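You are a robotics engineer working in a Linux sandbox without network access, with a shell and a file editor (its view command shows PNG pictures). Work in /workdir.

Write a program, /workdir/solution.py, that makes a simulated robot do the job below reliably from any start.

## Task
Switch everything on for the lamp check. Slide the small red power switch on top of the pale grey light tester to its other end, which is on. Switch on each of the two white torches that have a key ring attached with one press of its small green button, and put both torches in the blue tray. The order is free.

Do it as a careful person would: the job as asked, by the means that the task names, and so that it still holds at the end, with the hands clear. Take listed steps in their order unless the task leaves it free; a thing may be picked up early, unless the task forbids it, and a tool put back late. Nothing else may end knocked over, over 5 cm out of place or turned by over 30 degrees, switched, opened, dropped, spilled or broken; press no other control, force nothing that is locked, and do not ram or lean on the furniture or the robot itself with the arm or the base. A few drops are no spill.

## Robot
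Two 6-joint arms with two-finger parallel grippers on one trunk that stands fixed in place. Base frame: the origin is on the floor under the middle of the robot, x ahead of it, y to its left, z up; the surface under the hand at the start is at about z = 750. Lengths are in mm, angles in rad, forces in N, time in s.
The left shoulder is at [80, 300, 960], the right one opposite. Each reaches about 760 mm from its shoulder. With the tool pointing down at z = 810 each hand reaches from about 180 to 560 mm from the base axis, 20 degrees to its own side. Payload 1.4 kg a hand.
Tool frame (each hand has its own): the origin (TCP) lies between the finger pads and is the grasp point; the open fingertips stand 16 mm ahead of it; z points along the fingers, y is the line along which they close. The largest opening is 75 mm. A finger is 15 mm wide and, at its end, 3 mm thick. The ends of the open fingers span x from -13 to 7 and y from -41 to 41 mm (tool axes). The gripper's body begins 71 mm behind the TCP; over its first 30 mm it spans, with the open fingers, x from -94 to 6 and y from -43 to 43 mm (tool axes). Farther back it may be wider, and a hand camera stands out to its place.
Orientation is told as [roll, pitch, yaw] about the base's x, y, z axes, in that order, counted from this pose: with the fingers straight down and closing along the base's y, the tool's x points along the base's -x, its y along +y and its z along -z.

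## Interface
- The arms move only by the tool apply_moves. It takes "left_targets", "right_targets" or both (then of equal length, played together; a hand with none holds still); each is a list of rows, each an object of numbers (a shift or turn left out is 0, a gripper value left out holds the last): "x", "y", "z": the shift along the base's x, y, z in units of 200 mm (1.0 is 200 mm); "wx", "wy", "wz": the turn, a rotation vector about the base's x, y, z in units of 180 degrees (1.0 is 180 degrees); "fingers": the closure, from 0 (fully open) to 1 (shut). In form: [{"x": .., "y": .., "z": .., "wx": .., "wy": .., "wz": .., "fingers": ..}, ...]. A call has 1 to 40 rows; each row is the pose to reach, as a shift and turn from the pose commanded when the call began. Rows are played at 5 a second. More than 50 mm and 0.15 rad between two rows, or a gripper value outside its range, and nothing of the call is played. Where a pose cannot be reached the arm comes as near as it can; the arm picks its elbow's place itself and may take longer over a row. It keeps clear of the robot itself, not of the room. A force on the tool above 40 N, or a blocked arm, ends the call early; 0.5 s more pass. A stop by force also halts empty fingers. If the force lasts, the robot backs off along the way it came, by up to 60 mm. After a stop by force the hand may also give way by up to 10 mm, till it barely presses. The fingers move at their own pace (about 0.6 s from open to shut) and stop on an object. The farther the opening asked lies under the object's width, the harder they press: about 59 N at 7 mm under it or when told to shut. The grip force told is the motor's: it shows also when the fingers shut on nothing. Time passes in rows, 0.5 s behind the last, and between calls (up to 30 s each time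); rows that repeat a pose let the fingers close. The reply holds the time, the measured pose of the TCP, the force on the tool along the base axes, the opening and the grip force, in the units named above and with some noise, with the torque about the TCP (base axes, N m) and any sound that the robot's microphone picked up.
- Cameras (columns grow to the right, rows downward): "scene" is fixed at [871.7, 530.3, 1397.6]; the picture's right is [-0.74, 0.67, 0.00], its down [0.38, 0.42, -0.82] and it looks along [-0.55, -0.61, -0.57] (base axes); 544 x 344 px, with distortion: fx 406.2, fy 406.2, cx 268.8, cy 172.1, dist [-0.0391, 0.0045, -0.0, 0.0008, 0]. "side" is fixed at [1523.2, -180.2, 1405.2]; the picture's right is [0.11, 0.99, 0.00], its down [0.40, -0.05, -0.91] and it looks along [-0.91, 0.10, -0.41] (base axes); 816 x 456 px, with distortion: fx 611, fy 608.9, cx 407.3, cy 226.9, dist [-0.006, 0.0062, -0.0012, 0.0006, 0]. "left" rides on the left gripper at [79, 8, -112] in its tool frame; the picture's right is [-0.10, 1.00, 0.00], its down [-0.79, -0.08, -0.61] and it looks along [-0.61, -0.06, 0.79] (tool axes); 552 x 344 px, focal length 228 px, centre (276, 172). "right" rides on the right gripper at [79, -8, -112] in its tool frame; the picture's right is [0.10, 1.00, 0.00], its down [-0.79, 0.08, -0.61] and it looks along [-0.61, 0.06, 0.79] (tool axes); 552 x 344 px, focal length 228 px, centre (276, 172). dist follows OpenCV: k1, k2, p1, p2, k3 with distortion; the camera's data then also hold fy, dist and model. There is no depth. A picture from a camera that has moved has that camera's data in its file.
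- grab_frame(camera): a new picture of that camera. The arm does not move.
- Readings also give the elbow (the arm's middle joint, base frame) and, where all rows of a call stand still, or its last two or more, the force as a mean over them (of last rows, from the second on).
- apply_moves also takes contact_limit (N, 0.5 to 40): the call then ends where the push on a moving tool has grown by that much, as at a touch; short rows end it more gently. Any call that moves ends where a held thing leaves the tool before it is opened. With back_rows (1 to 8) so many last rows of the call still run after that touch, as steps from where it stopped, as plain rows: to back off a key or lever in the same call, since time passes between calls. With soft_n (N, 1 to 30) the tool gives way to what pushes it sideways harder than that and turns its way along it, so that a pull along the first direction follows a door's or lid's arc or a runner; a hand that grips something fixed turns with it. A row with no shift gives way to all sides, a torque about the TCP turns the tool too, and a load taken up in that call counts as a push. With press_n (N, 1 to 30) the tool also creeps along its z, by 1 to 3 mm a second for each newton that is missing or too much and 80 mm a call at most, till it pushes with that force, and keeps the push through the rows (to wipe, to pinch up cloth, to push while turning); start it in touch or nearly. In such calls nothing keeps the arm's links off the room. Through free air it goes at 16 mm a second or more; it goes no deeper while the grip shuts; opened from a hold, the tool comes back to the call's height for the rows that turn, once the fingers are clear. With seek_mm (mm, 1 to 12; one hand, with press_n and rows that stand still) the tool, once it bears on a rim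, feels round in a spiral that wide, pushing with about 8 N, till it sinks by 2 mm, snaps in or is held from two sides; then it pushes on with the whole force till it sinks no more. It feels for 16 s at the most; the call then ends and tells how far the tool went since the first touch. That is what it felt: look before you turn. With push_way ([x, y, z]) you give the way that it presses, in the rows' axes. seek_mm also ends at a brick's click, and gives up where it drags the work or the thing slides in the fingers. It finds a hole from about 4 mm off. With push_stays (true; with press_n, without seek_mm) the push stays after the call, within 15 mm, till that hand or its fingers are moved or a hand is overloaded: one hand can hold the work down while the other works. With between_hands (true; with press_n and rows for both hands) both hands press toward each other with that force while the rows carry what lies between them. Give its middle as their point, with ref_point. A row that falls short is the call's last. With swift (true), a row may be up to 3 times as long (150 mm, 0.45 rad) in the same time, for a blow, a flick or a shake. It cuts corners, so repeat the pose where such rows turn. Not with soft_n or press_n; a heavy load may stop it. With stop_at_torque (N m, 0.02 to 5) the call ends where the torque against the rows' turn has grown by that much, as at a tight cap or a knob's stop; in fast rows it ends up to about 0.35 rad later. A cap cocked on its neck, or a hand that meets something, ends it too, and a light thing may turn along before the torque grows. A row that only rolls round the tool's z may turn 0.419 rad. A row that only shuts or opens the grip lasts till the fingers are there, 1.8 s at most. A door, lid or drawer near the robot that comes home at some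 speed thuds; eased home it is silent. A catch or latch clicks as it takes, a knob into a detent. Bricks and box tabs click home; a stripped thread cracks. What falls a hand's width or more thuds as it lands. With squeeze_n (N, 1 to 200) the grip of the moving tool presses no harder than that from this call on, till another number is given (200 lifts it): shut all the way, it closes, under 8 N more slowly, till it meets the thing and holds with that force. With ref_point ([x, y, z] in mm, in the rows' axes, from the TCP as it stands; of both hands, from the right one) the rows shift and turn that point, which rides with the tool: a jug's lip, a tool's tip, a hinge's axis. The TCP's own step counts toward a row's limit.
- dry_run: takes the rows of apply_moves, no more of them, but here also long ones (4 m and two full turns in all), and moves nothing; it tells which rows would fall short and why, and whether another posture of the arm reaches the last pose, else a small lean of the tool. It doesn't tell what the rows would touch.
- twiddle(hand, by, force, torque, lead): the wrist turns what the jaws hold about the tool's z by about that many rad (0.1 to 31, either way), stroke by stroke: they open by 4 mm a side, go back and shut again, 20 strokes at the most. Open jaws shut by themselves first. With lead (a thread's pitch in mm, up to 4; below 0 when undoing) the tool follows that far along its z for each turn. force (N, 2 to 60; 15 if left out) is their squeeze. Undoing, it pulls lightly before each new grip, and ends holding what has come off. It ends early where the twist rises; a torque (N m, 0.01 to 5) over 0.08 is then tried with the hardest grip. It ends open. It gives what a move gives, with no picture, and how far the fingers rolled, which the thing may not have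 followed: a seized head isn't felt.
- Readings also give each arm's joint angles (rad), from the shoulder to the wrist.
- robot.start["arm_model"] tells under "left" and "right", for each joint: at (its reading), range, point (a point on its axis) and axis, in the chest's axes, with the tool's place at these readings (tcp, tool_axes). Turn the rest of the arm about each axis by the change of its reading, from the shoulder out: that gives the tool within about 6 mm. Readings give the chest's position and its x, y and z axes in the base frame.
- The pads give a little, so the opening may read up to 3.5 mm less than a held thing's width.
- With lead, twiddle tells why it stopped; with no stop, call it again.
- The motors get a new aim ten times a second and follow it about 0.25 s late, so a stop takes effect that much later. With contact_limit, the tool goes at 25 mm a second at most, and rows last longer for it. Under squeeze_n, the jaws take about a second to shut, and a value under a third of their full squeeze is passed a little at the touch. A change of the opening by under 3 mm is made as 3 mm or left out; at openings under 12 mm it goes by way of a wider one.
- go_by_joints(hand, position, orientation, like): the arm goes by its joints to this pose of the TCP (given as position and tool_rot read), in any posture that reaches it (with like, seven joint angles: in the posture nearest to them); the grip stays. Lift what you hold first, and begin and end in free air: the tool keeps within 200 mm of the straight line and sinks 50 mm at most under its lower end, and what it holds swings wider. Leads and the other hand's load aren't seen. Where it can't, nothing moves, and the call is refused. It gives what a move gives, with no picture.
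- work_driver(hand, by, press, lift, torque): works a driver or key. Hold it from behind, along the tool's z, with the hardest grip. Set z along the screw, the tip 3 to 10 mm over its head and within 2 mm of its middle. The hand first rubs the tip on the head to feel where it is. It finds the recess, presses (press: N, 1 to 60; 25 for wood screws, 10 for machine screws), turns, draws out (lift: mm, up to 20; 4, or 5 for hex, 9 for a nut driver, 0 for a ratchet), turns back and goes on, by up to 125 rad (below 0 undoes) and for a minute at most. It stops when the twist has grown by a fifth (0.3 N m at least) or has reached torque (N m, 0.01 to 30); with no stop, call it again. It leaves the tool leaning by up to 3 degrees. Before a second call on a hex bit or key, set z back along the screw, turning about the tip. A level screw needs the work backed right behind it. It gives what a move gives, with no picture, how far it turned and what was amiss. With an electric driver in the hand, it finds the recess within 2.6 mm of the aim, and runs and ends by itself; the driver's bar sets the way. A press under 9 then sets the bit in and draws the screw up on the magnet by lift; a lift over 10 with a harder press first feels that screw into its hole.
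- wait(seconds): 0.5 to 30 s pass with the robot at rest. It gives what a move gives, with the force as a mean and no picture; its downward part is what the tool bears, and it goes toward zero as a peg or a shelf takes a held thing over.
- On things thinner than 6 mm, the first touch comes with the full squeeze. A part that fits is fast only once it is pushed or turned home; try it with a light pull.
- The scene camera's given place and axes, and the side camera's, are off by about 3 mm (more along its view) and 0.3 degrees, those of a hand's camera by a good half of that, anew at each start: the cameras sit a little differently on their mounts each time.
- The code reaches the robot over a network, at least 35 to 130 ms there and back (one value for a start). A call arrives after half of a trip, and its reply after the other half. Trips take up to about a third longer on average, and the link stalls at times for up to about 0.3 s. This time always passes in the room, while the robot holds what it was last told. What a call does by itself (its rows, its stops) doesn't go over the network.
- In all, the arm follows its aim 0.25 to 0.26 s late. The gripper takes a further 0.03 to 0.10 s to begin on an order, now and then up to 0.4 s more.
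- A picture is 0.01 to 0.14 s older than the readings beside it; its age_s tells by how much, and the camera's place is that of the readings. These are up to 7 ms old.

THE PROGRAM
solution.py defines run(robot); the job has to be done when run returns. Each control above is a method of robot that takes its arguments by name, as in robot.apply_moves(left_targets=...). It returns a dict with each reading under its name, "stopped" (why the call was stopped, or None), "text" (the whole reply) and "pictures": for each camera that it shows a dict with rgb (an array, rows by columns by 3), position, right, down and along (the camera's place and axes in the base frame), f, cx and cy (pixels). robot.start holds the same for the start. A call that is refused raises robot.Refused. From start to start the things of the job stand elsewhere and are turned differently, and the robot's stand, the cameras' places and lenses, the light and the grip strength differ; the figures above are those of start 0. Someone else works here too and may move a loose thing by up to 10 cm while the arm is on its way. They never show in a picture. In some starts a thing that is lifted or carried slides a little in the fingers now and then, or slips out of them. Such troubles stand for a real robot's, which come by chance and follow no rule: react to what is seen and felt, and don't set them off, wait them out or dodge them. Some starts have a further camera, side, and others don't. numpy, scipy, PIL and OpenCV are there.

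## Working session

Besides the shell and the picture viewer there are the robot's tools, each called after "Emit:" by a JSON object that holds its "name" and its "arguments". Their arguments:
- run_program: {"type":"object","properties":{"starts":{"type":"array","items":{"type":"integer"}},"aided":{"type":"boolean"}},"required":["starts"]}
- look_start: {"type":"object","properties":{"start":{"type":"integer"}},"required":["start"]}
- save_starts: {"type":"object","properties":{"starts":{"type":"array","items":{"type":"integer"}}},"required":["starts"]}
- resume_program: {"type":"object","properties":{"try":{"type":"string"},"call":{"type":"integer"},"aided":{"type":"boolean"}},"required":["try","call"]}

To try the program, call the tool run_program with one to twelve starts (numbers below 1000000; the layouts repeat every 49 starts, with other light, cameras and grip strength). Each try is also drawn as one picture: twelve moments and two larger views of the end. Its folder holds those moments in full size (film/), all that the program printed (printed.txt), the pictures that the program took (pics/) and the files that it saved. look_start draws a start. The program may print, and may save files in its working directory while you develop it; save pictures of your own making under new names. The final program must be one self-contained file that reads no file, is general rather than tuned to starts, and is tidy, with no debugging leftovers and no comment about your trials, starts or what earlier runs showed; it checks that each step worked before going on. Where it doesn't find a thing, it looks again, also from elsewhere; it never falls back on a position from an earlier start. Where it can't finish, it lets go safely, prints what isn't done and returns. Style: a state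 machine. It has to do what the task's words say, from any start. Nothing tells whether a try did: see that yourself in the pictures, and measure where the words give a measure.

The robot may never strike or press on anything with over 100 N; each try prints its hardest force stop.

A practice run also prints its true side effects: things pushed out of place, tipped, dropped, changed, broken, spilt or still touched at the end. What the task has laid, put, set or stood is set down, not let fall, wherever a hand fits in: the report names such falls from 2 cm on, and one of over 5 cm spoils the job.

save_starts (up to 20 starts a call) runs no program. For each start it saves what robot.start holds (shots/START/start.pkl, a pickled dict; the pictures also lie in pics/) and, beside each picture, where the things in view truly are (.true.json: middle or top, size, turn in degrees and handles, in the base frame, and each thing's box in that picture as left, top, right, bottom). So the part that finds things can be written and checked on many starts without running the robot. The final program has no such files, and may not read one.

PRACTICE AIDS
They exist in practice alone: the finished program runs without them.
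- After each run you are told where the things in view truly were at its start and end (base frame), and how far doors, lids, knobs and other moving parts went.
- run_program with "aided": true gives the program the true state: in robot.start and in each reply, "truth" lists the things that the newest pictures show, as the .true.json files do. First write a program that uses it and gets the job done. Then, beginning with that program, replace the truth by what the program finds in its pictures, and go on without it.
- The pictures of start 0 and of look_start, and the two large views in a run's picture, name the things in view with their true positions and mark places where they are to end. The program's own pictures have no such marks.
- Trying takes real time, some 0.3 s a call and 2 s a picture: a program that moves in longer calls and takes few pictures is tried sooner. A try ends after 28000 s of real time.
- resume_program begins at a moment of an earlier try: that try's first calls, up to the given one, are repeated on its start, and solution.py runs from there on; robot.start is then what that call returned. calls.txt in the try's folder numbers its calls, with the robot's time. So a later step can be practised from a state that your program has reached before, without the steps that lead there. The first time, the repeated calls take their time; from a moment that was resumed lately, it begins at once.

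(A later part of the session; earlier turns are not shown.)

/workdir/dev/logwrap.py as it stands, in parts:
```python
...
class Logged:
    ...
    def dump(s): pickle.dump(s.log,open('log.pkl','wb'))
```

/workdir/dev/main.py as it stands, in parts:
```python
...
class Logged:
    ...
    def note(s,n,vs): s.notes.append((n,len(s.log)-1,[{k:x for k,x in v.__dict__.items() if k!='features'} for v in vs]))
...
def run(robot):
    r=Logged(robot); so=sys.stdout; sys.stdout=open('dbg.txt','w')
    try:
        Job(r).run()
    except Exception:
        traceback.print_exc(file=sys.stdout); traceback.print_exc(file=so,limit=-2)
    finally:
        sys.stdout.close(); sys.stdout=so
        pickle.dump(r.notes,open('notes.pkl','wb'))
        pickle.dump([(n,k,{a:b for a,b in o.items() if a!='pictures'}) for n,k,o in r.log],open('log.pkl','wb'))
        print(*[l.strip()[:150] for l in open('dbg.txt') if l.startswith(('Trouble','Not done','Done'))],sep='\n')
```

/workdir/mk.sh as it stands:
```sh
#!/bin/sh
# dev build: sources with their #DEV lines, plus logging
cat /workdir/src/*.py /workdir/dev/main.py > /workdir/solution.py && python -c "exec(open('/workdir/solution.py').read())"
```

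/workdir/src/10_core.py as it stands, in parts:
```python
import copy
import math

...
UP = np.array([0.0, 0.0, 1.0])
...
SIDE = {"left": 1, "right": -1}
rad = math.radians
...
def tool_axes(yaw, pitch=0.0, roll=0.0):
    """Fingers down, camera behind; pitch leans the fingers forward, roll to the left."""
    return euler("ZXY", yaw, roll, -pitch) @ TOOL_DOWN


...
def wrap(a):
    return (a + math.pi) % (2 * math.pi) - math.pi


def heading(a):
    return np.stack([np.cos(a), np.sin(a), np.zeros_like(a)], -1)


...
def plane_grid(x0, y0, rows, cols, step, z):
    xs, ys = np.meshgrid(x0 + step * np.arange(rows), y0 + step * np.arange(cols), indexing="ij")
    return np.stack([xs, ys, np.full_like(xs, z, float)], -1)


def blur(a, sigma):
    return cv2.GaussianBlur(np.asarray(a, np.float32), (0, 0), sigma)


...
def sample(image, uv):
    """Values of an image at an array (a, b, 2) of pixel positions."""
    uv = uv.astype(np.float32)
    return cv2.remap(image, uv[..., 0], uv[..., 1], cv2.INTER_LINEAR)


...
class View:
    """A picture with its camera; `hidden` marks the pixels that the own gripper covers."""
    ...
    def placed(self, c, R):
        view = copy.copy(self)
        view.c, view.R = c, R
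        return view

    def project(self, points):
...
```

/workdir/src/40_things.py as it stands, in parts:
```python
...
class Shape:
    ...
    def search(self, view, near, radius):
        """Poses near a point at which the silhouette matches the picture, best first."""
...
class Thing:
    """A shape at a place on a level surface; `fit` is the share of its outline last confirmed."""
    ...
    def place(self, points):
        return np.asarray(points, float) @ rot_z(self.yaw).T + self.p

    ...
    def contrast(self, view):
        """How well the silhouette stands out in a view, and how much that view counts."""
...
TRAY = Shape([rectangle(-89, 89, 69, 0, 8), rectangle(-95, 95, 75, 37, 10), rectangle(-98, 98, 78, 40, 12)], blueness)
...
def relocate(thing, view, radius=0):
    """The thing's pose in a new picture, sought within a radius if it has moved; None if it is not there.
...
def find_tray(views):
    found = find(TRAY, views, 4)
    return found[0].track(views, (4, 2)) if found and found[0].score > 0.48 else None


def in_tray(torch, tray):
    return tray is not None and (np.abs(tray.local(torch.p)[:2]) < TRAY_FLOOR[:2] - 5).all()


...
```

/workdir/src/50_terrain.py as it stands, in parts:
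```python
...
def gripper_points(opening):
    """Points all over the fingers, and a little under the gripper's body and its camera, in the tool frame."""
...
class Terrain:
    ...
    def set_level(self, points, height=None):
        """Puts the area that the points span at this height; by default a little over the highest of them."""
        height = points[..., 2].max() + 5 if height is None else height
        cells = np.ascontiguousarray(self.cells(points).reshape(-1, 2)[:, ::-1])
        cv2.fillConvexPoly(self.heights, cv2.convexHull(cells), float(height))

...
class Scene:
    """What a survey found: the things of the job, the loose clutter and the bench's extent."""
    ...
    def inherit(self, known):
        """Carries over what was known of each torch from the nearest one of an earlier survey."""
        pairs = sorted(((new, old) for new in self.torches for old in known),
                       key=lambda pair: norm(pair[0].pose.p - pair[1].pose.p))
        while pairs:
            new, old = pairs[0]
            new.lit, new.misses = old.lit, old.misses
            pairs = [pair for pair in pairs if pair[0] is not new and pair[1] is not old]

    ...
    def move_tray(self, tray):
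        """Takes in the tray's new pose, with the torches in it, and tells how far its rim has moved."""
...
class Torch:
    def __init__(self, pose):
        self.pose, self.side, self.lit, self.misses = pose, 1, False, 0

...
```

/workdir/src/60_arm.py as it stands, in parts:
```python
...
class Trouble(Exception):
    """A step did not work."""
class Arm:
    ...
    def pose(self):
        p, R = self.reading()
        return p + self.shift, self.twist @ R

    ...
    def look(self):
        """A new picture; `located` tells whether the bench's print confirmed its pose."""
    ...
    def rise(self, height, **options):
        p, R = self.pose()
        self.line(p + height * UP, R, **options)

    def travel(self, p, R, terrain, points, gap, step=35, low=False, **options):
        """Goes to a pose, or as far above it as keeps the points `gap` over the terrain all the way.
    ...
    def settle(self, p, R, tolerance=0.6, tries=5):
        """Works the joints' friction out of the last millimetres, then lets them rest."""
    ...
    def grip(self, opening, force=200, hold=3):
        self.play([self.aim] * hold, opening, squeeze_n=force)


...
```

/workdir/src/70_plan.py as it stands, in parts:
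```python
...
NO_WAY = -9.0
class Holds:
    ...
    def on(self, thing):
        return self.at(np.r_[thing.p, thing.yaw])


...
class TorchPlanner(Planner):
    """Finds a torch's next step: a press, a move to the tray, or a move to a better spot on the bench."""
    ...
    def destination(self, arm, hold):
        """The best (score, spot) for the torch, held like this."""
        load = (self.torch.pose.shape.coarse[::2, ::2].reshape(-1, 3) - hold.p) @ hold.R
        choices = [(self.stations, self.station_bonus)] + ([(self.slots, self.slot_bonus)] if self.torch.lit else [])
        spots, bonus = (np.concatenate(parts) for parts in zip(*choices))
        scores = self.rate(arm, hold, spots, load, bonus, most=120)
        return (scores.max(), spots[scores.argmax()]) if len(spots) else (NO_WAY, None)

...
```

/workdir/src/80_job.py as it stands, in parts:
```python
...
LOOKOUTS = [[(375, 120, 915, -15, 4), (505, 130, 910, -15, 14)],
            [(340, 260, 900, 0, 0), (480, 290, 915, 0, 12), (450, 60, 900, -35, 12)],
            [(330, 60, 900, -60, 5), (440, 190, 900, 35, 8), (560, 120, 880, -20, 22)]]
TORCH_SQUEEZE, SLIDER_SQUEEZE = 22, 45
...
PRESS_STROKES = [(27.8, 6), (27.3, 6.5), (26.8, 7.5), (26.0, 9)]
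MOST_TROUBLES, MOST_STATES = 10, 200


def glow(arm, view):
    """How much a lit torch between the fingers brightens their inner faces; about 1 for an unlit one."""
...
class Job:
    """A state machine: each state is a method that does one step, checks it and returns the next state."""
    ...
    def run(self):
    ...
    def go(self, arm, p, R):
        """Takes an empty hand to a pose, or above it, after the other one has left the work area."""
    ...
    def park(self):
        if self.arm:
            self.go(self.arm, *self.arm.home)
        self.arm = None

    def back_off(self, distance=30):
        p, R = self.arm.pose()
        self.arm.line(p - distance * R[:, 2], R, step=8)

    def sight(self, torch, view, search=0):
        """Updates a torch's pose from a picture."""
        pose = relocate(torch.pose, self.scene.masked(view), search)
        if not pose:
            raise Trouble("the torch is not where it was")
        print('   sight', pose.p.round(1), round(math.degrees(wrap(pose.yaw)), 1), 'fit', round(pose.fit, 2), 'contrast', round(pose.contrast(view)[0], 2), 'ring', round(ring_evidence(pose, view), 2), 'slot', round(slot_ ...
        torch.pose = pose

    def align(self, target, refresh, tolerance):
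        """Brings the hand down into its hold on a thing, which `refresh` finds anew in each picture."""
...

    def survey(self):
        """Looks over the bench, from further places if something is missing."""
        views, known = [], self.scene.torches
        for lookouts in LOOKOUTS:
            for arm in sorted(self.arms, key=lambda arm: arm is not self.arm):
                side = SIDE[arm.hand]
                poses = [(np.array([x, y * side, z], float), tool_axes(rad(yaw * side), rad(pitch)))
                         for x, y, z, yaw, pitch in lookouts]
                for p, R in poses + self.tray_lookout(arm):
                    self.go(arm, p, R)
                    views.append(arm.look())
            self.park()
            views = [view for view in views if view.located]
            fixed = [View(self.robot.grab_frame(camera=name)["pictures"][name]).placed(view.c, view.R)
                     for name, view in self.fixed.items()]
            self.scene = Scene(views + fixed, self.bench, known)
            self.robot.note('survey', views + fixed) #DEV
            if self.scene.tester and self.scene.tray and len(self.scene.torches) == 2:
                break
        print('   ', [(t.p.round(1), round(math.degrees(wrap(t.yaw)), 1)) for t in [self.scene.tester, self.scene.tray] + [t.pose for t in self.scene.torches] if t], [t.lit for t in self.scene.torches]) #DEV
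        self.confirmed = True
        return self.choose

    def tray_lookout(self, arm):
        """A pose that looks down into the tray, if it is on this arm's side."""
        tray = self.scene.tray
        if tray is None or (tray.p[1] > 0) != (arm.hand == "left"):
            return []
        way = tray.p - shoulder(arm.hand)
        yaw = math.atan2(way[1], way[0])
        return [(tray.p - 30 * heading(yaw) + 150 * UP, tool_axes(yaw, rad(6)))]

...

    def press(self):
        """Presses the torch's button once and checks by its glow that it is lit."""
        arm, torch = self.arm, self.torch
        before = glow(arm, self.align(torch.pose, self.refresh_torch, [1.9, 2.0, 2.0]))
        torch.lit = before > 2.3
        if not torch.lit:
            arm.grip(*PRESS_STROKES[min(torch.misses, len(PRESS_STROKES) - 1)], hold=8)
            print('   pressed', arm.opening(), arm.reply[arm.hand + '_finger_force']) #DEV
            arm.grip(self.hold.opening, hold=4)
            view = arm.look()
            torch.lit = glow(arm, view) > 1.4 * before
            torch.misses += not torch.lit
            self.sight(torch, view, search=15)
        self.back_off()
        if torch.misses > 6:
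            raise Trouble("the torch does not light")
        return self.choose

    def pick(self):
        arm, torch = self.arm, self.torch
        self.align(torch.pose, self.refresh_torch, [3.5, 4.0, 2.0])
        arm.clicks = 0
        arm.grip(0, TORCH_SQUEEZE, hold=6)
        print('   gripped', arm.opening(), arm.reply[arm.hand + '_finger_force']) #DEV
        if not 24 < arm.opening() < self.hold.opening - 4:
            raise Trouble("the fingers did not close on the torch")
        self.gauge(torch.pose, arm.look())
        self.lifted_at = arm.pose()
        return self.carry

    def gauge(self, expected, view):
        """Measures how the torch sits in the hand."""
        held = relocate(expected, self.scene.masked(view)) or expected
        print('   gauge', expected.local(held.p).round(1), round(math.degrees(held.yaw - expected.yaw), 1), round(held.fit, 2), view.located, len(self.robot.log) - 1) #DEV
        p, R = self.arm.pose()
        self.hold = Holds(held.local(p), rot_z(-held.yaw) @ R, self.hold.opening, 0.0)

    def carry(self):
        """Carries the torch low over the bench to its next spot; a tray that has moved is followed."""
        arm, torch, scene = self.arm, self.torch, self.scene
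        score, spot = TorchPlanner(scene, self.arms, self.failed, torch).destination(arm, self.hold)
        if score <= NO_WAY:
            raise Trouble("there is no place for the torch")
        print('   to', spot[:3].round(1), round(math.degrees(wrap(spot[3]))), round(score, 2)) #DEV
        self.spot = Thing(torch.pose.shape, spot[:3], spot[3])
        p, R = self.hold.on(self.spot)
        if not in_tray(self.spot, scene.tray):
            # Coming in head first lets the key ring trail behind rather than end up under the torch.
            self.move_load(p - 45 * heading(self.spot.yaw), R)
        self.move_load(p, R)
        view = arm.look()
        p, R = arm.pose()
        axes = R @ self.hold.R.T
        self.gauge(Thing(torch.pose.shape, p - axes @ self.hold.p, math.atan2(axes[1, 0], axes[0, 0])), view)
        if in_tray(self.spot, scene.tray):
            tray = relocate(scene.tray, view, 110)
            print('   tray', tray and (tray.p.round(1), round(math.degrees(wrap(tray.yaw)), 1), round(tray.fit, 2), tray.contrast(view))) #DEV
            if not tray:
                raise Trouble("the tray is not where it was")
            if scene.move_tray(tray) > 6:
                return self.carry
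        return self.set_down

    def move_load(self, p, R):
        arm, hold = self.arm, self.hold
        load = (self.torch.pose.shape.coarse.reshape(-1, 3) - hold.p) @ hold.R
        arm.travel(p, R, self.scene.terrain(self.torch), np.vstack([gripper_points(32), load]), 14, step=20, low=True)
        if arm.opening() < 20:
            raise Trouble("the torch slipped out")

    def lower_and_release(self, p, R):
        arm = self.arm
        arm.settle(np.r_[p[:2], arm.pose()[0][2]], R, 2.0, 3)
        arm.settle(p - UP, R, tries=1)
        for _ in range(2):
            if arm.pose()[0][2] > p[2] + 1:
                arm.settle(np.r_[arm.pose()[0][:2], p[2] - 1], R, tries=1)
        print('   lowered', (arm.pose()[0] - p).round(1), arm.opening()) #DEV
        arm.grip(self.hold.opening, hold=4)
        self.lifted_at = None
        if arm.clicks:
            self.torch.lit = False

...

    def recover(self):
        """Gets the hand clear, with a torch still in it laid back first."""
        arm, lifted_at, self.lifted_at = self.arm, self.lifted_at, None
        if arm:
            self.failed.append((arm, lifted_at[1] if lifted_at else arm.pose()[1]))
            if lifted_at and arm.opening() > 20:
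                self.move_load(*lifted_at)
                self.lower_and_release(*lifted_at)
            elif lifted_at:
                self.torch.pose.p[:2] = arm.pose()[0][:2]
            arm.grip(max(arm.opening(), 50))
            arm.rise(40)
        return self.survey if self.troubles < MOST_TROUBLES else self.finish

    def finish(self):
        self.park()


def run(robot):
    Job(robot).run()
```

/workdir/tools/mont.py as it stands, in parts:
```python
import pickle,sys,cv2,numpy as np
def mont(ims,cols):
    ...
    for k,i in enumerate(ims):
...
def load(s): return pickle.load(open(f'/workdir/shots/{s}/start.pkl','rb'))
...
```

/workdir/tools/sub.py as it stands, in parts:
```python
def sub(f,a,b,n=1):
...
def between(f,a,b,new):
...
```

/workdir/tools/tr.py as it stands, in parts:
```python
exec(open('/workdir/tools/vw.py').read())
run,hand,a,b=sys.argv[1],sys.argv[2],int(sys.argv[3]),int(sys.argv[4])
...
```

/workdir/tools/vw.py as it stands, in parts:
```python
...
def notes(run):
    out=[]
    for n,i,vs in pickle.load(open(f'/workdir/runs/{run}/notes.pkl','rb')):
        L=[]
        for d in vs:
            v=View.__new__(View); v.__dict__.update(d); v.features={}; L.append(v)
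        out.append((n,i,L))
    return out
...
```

View /workdir/runs/018_start6/film.png

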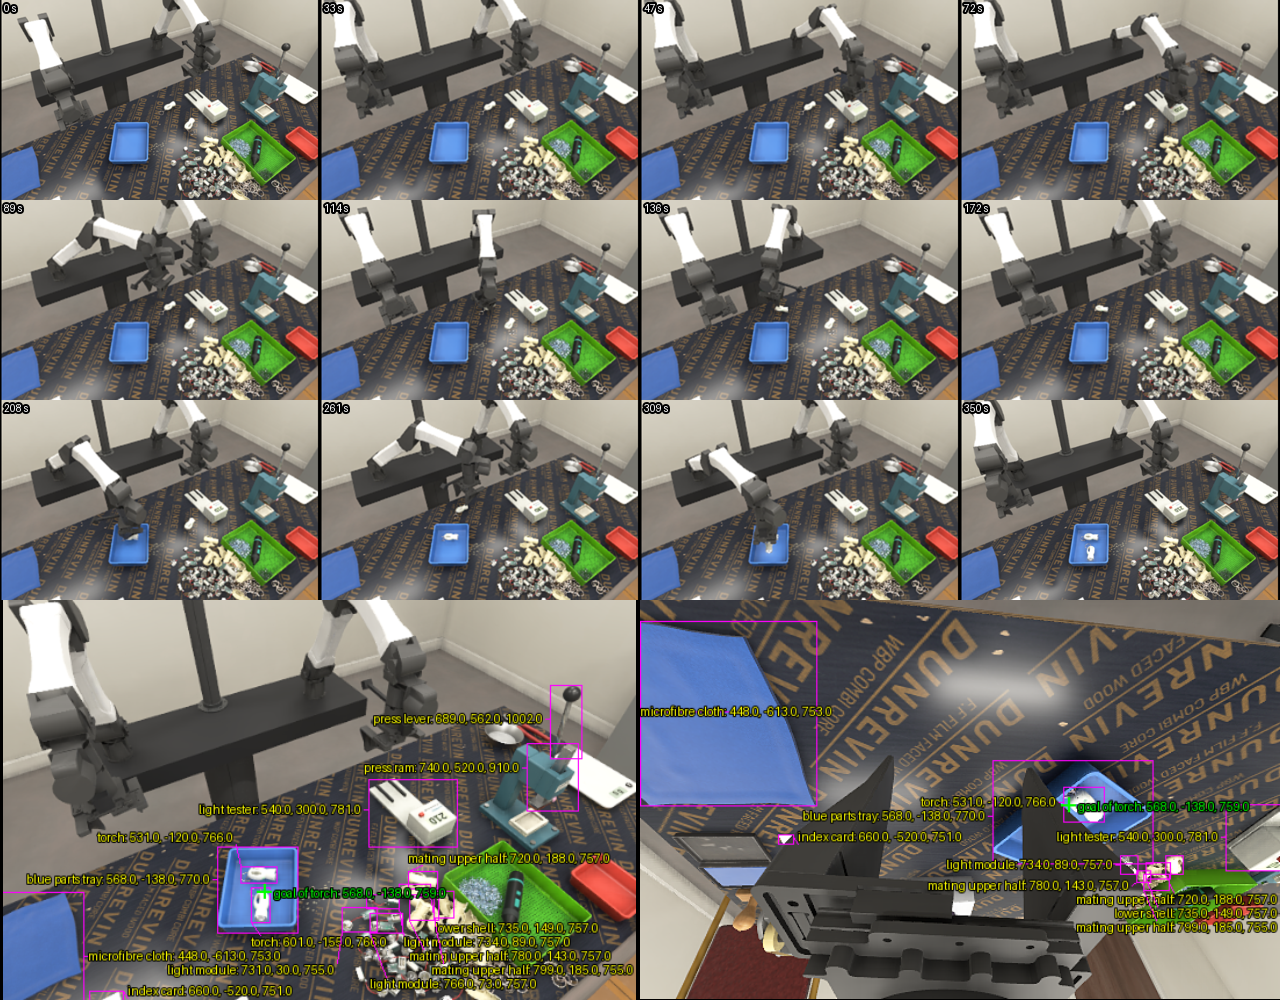

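```bash
cd /workdir && cat tools/vw.py && cat > tools/trays.py <<'E'
import sys,glob
exec(open('/workdir/tools/vw.py').read())
ims=[]
for d in sorted(glob.glob(f'/workdir/runs/{sys.argv[1]}_start*')):
    import pickle
    N=pickle.load(open(d+'/notes.pkl','rb'))
    n=[x for x in N if x[0]=='survey'][-1]
    vs=[]
    for s in n[2]:
        v=View.__new__(View); v.__dict__.update(s); v.features={}; vs.append(v)
    tray=find_tray(vs)
    v=max(vs,key=lambda v:tray.contrast(v)[1])
    g=tray.place(plane_grid(-105,-85,300,243,0.7,4))
    im=sample(v.rgb,v.project(g))
    im=np.ascontiguousarray(im); cv2.putText(im,d.split('start')[1],(3,14),0,0.5,(255,255,0),1); ims.append(im)
while len(ims)%6: ims.append(ims[0]*0)
cv2.imwrite('/workdir/v/trays.png',np.vstack([np.hstack(ims[i:i+6]) for i in range(0,len(ims),6)])[...,::-1])
E
python tools/trays.py 018
```

```text
import pickle,sys,glob
sys.path.insert(0,'/workdir/tools')
for f in sorted(glob.glob('/workdir/src/*.py')): exec(compile(open(f).read(),f,'exec'))
from mont import *
np.set_printoptions(suppress=True,linewidth=170)
def views(run):
    out={}
    for k,d in pickle.load(open(f'/workdir/runs/{run}/views.pkl','rb')).items():
        if isinstance(d,dict):
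            v=View.__new__(View); v.__dict__.update(d); v.features={}; out[k]=v
        else: out[k]=d
    return out
def notes(run):
    out=[]
    for n,i,vs in pickle.load(open(f'/workdir/runs/{run}/notes.pkl','rb')):
        L=[]
        for d in vs:
            v=View.__new__(View); v.__dict__.update(d); v.features={}; L.append(v)
        out.append((n,i,L))
    return out
def crop(v,P,half=25,z=8,draw=()):
    u=v.project(P).round().astype(int); x0,y0=u[0]-half,u[1]-half
    im=cv2.warpAffine(v.rgb,np.array([[z,0,-x0*z+(z-1)/2],[0,z,-y0*z+(z-1)/2]],float),(2*half*z,2*half*z),flags=cv2.INTER_CUBIC)
    for pts,col in draw:
        for q in v.project(np.asarray(pts).reshape(-1,3)):
            cv2.circle(im,(int((q[0]-x0)*z+(z-1)/2),int((q[1]-y0)*z+(z-1)/2)),1,col,-1)
    return im
```

View /workdir/v/trays.png

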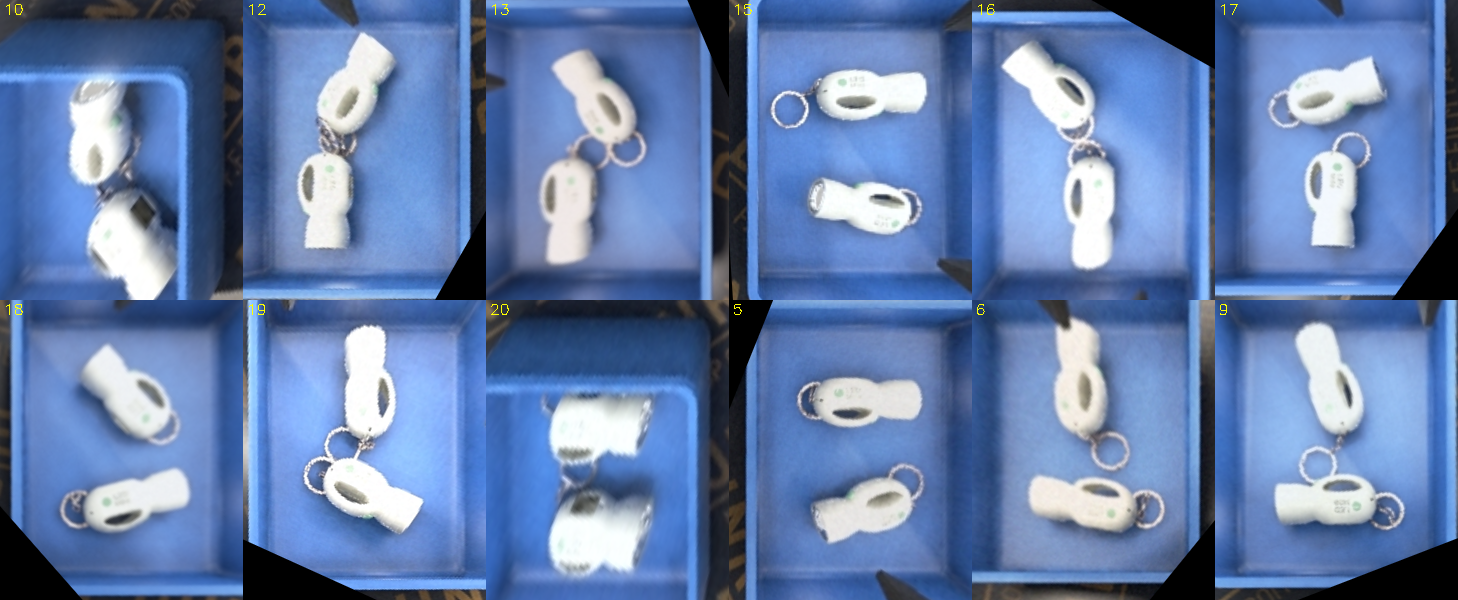

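```bash
cd /workdir && grep -n -B3 -A4 pressed runs/018_start12/dbg.txt | cut -c1-140 | head -24; python - <<'E'
exec(open('/workdir/tools/vw.py').read())
N=notes('018_start12')
L=open('/workdir/runs/018_start12/dbg.txt').read().split('\n')
k=[i for i,l in enumerate(L) if l.startswith('   pressed')][0]
b=int([l for l in L[:k] if 'glow' in l][-1].split()[-1]); a=int([l for l in L[k:] if 'glow' in l][0].split()[-1])
V={i:vs[0] for n,i,vs in N if n!='survey'}
A,B=V[a].rgb,V[b].rgb
d=np.clip(128+3*(blur(A,1)-blur(B,1)),0,255).astype(np.uint8)
# scene views: first and last survey
S=[vs for n,i,vs in N if n=='survey']
f=[[v for v in vs if v.dist.any()][0].rgb for vs in (S[0],S[-1])]
d2=np.clip(128+3*(blur(f[1],1)-blur(f[0],1)),0,255).astype(np.uint8)
top=np.hstack([B,A,d]); bot=np.hstack([cv2.resize(x,(552,344)) for x in (f[0],f[1],d2)])
cv2.imwrite('/workdir/v/lit.png',np.vstack([top,bot])[...,::-1])
E
```

```text
43-   sight [336.6  23.3 750. ] 60.6 fit 0.92 contrast 0.55 ring 0.96 slot 0.28 glow 1.36 True 53
44-   miss [ 0.2 -1.  -0.7] [ 0.  -0.1 -0.2]
45-   >> 54 apply_moves ['heard: click']
46:   pressed 29.2 6.4
47-   sight [336.8  22.9 750. ] 60.1 fit 0.92 contrast 0.56 ring 0.95 slot 0.27 glow 3.25 True 56
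48-[103] choose
49-   plan pick right [-0.  0. 10.] ease 0.3
50-   sight [337.1  23.1 750. ] 60.0 fit 0.97 contrast 0.77 ring 0.9 slot 0.33 glow 1.45 True 60
--
84-   sight [ 400.3 -101.2  750. ] -60.5 fit 0.92 contrast 0.66 ring 0.84 slot 0.43 glow 1.26 True 123
85-   miss [ 0.2 -0.5 -0.9] [-0.1  0.   0.1]
86-   >> 124 apply_moves ['heard: click']
87:   pressed 28.9 6.4
88-   sight [ 400.1 -100.8  750. ] -62.4 fit 0.92 contrast 0.67 ring 0.89 slot 0.42 glow 2.87 True 126
89-[208] choose
90-   plan pick right [180.   0.  10.] ease 0.3
91-   sight [ 400.1 -100.8  750. ] -62.3 fit 0.98 contrast 0.71 ring 0.93 slot 0.36 glow 1.14 True 131
```

View /workdir/v/lit.png

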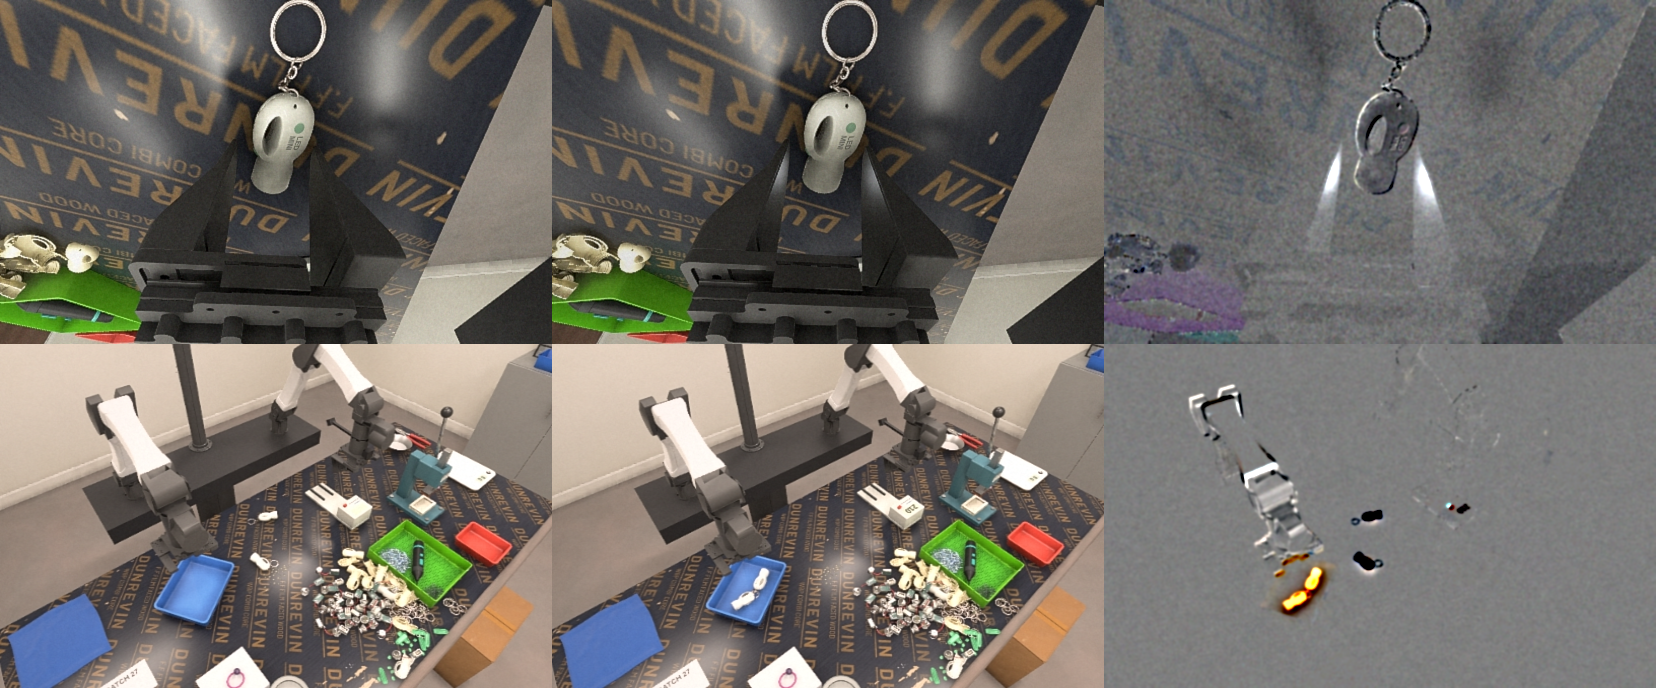

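```bash
cd /workdir && python - <<'E'
import re,glob
rows=[]
for d in sorted(glob.glob('/workdir/runs/01[78]_start*')):
    L=open(d+'/dbg.txt').read().split('\n')
    lit=False;plan=None;g=None;last=None
    for l in L:
        if l.startswith('   pressed'): lit=True
        if '   to ' in l and '754' in l: lit2=True
        if 'plan pick' in l: plan=l.split('[')[1].split(']')[0].split()
        if 'glow' in l: g=float(re.search(r'glow ([\d.]+)',l).group(1)); idx=l.split()[-1]
        if l.startswith('   gripped'): last=[lit,abs(float(plan[0]))>90,float(plan[2]),float(plan[1]),g,d[14:],idx]; rows.append(last)
        if l.startswith('   to ') and '754' in l: lit=False
for lit in (False,True):
  for head in (False,True):
    print('lit',lit,'head',head,[(int(r[2]),r[4]) for r in sorted(rows,key=lambda r:r[2]) if r[0]==lit and r[1]==head])
import pickle; pickle.dump(rows,open('/workdir/v/picks.pkl','wb'))
E
```

```text
lit False head False [(0, 1.1), (0, 1.12), (10, 1.35), (10, 1.42), (10, 1.27), (10, 1.62), (20, 0.91), (20, 1.07), (27, 1.1), (27, 1.05), (33, 1.15), (33, 1.02), (38, 0.93), (38, 1.09), (38, 0.99)]
lit False head True [(10, 1.09), (10, 1.27), (10, 1.27), (10, 1.18), (10, 1.23), (10, 1.25), (10, 1.13), (10, 1.27), (20, 1.19), (20, 1.02), (20, 1.11), (27, 1.02), (27, 0.96), (27, 0.9), (33, 1.02), (33, 0.91), (38, 1.0), (38, 1.04)]
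lit True head False [(10, 1.17), (10, 1.25), (10, 1.59), (10, 1.45), (10, 1.21), (10, 1.4), (10, 1.43), (10, 1.45), (10, 1.34), (10, 1.6), (10, 1.44), (10, 1.3), (10, 1.38), (10, 1.45), (10, 1.5), (10, 1.62), (10, 1.04), (10, 1.36), (20, 2.04), (20, 2.22), (20, 2.0), (27, 2.6), (33, 2.53)]
lit True head True [(10, 1.13), (10, 1.36), (10, 1.17), (10, 1.29), (10, 1.28), (10, 1.3), (10, 1.49), (10, 1.05), (10, 1.22), (10, 1.21), (10, 1.23), (10, 1.17), (10, 1.22), (20, 1.03), (20, 1.12), (27, 1.0)]
```

```bash
cd /workdir && cp -r src src_018 && cat tools/sub.py && python - <<'E'
import sys; sys.path.insert(0,'tools')
from sub import *
J='src/80_job.py'
sub('src/10_core.py','import copy\n','import contextlib\nimport copy\n')
sub(J,'''MOST_TROUBLES, MOST_STATES = 10, 200
''','''RING_HANG = 35.0
MOST_TROUBLES, MOST_STATES = 10, 200
''')
between(J,'    def survey(self):','    def tray_lookout','''    def survey(self):
        """Looks over the bench, from further places if something is missing; older pictures are dropped."""
        earlier, known = [], self.scene.torches
        for lookouts in LOOKOUTS + LOOKOUTS[:1]:
            views = []
            for arm in sorted(self.arms, key=lambda arm: arm is not self.arm):
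                side = SIDE[arm.hand]
                poses = [(np.array([x, y * side, z], float), tool_axes(rad(yaw * side), rad(pitch)))
                         for x, y, z, yaw, pitch in lookouts]
                for p, R in poses + self.tray_lookout(arm):
                    self.go(arm, p, R)
                    views.append(arm.look())
            self.park()
            views = [view for view in views if view.located]
            fixed = [View(self.robot.grab_frame(camera=name)["pictures"][name]).placed(view.c, view.R)
                     for name, view in self.fixed.items()]
            self.scene = Scene(earlier + views + fixed, self.bench, known)
            self.robot.note('survey', earlier + views + fixed) #DEV
            if self.scene.tester and self.scene.tray and len(self.scene.torches) == 2:
                break
            earlier = views
        print('   ', [(t.p.round(1), round(math.degrees(wrap(t.yaw)), 1)) for t in [self.scene.tester, self.scene.tray] + [t.pose for t in self.scene.torches] if t], [t.lit for t in self.scene.torches]) #DEV
        self.confirmed = True
        return self.choose

''')
E
sed -n '/def survey/,/def choose/p' src/80_job.py | tail -16
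```

```text
def sub(f,a,b,n=1):
    f='/workdir/src/'+f if '/' not in f else f
    s=open(f).read(); assert s.count(a)>=1,(f,a); open(f,'w').write(s.replace(a,b) if n==0 else s.replace(a,b,n))
def between(f,a,b,new):
    f='/workdir/src/'+f if '/' not in f else f
    s=open(f).read(); i=s.index(a); j=s.index(b,i) if b else len(s); open(f,'w').write(s[:i]+new+s[j:])
                break
            earlier = views
        print('   ', [(t.p.round(1), round(math.degrees(wrap(t.yaw)), 1)) for t in [self.scene.tester, self.scene.tray] + [t.pose for t in self.scene.torches] if t], [t.lit for t in self.scene.torches]) #DEV
        self.confirmed = True
        return self.choose

    def tray_lookout(self, arm):
        """A pose that looks down into the tray, if it is on this arm's side."""
        tray = self.scene.tray
        if tray is None or (tray.p[1] > 0) != (arm.hand == "left"):
            return []
        way = tray.p - shoulder(arm.hand)
        yaw = math.atan2(way[1], way[0])
        return [(tray.p - 30 * heading(yaw) + 150 * UP, tool_axes(yaw, rad(6)))]

    def choose(self):
```

```bash
cd /workdir && python - <<'E'
import sys; sys.path.insert(0,'tools')
from sub import *
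J='src/80_job.py'
between(J,'    def press(self):','    def gauge(','''    def press(self):
        """Presses the torch's button once and checks by its glow that it is lit."""
        arm, torch = self.arm, self.torch
        before = glow(arm, self.align(torch.pose, self.refresh_torch, [1.9, 2.0, 2.0]))
        torch.lit = before > (1.9 if torch.strokes else 2.3)
        if not torch.lit:
            opening, squeeze = PRESS_STROKES[min(torch.strokes, len(PRESS_STROKES) - 1)]
            torch.strokes += 1
            # Even a stroke that ends early may have switched, so the glow decides.
            with contextlib.suppress(Trouble):
                arm.grip(opening, squeeze, hold=8)
            print('   pressed', arm.opening(), arm.reply[arm.hand + '_finger_force']) #DEV
            arm.grip(self.hold.opening, hold=4)
            view = arm.look()
            torch.lit = glow(arm, view) > 1.4 * before
            self.sight(torch, view, search=15)
        self.back_off()
        if not torch.lit and torch.strokes > 6:
            raise Trouble("the torch does not light")
        return self.choose

    def pick(self):
        arm, torch, hold = self.arm, self.torch, self.hold
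        self.align(torch.pose, self.refresh_torch, [3.5, 4.0, 2.0])
        arm.clicks = 0
        tilt = abs(hold.R[2, 1])
        if tilt > 0.25:
            # The lower finger of a tilted hand rises as it closes, which makes room to reach deeper.
            arm.grip(NEARLY_SHUT, TORCH_SQUEEZE)
            p, R = hold.on(torch.pose)
            arm.settle(p - tilt * (hold.opening - NEARLY_SHUT) / 2 * UP, R, tries=2)
        arm.grip(0, TORCH_SQUEEZE, hold=6)
        print('   gripped', arm.opening(), arm.reply[arm.hand + '_finger_force']) #DEV
        if not 24 < arm.opening() < hold.opening - 4:
            raise Trouble("the fingers did not close on the torch")
        self.gauge(torch.pose, arm.look())
        self.lifted_at = arm.pose()
        return self.carry

''')
sub(J,'RING_HANG = 35.0\n','NEARLY_SHUT, RING_HANG = 35.0, 35.0\n')
between(J,'    def carry(self):','    def lower_and_release','''    def carry(self):
        """Carries the torch low over the bench to its next spot; a tray that has moved is followed."""
        arm, torch, scene = self.arm, self.torch, self.scene
        score, spot = TorchPlanner(scene, self.arms, self.failed, torch).destination(arm, self.hold)
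        if score <= NO_WAY:
            raise Trouble("there is no place for the torch")
        print('   to', spot[:3].round(1), round(math.degrees(wrap(spot[3]))), round(score, 2)) #DEV
        self.spot = Thing(torch.pose.shape, spot[:3], spot[3])
        p, R = self.hold.on(self.spot)
        if in_tray(self.spot, scene.tray):
            self.move_load(p, R, over=scene.tray.place(TRAY.rings) + RING_HANG * UP)
            view = arm.look()
            tray = relocate(scene.tray, view, 110)
            print('   tray', tray and (tray.p.round(1), round(math.degrees(wrap(tray.yaw)), 1), round(tray.fit, 2), np.round(tray.contrast(view), 2)), arm.pose()[0].round(), view.located, len(self.robot.log) - 1) #DEV
            if not tray:
                raise Trouble("the tray is not where it was")
            if scene.move_tray(tray) > 6:
                return self.carry
        else:
            # Coming in head first lets the key ring trail behind rather than end up under the torch.
            self.move_load(p - 45 * heading(self.spot.yaw), R)
        self.move_load(p, R)
        view = arm.look()
        p, R = arm.pose()
        axes = R @ self.hold.R.T
        self.gauge(Thing(torch.pose.shape, p - axes @ self.hold.p, math.atan2(axes[1, 0], axes[0, 0])), view)
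        return self.set_down

    def move_load(self, p, R, over=None):
        """Takes the held torch to just above a pose, keeping higher than the area that `over` spans."""
        arm, hold, terrain = self.arm, self.hold, self.scene.terrain(self.torch)
        if over is not None:
            terrain.set_level(over)
        load = (self.torch.pose.shape.coarse.reshape(-1, 3) - hold.p) @ hold.R
        arm.travel(p, R, terrain, np.vstack([gripper_points(32), load]), 14, step=20, low=True)
        if not self.holding():
            raise Trouble("the torch slipped out")

''')
sub(J,'''    def back_off(''','''    def holding(self):
        return self.arm.opening() > 20

    def back_off(''')
between(J,'    def recover(self):','    def finish','''    def recover(self):
        """Gets the hand clear, with a torch still in it laid back first."""
        arm = self.arm
        if arm:
            self.failed.append((arm, (self.lifted_at or arm.pose())[1]))
            if self.lifted_at:
                arm.grip(0, TORCH_SQUEEZE, hold=6)
                if not self.holding():
                    self.torch.pose.p[:2] = arm.pose()[0][:2]
                elif self.troubles < 2 * MOST_TROUBLES:
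                    self.move_load(*self.lifted_at)
                    self.lower_and_release(*self.lifted_at)
            self.lifted_at = None
            arm.grip(max(arm.opening(), 50))
            arm.rise(40)
        return self.survey if self.troubles < MOST_TROUBLES else self.finish

''')
sub('src/50_terrain.py','new.lit, new.misses = old.lit, old.misses','new.lit, new.strokes = old.lit, old.strokes')
sub('src/50_terrain.py','self.lit, self.misses =','self.lit, self.strokes =')
E
grep -n misses src/80_job.py src/50_terrain.py
```

```text
(no output)
```

```bash
cd /workdir && python - <<'E'
import sys; sys.path.insert(0,'tools')
from sub import *
J='src/80_job.py'
between(J,'    def recover(self):','    def finish','''    def recover(self):
        """Gets the hand clear, with a torch still in it laid down first."""
        arm = self.arm
        if arm:
            self.failed.append((arm, (self.lifted_at or arm.pose())[1]))
            if self.lifted_at:
                self.put_back()
            arm.grip(max(arm.opening(), 50))
            arm.rise(40)
        return self.survey if self.troubles < MOST_TROUBLES else self.finish

    def put_back(self):
        """Lays the torch, if it is still held, back where it was lifted, or failing that where the hand is."""
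        arm, (p, R), self.lifted_at = self.arm, self.lifted_at, None
        for _ in range(2):
            with contextlib.suppress(Trouble):
                arm.grip(0, TORCH_SQUEEZE, hold=6)
                if self.holding():
                    self.move_load(p, R)
                    self.lower_and_release(p, R)
                break
            p = np.r_[arm.pose()[0][:2], p[2]]
        self.torch.pose.p[:2] = arm.pose()[0][:2]

''')
sub('dev/main.py',"    try:\n        Job(r).run()","    print(os.getcwd())\n    try:\n        Job(r).run()")
sub('dev/main.py',"import pickle,sys","import os,pickle,sys")
E
./mk.sh && echo ok
```

```text
ok
```

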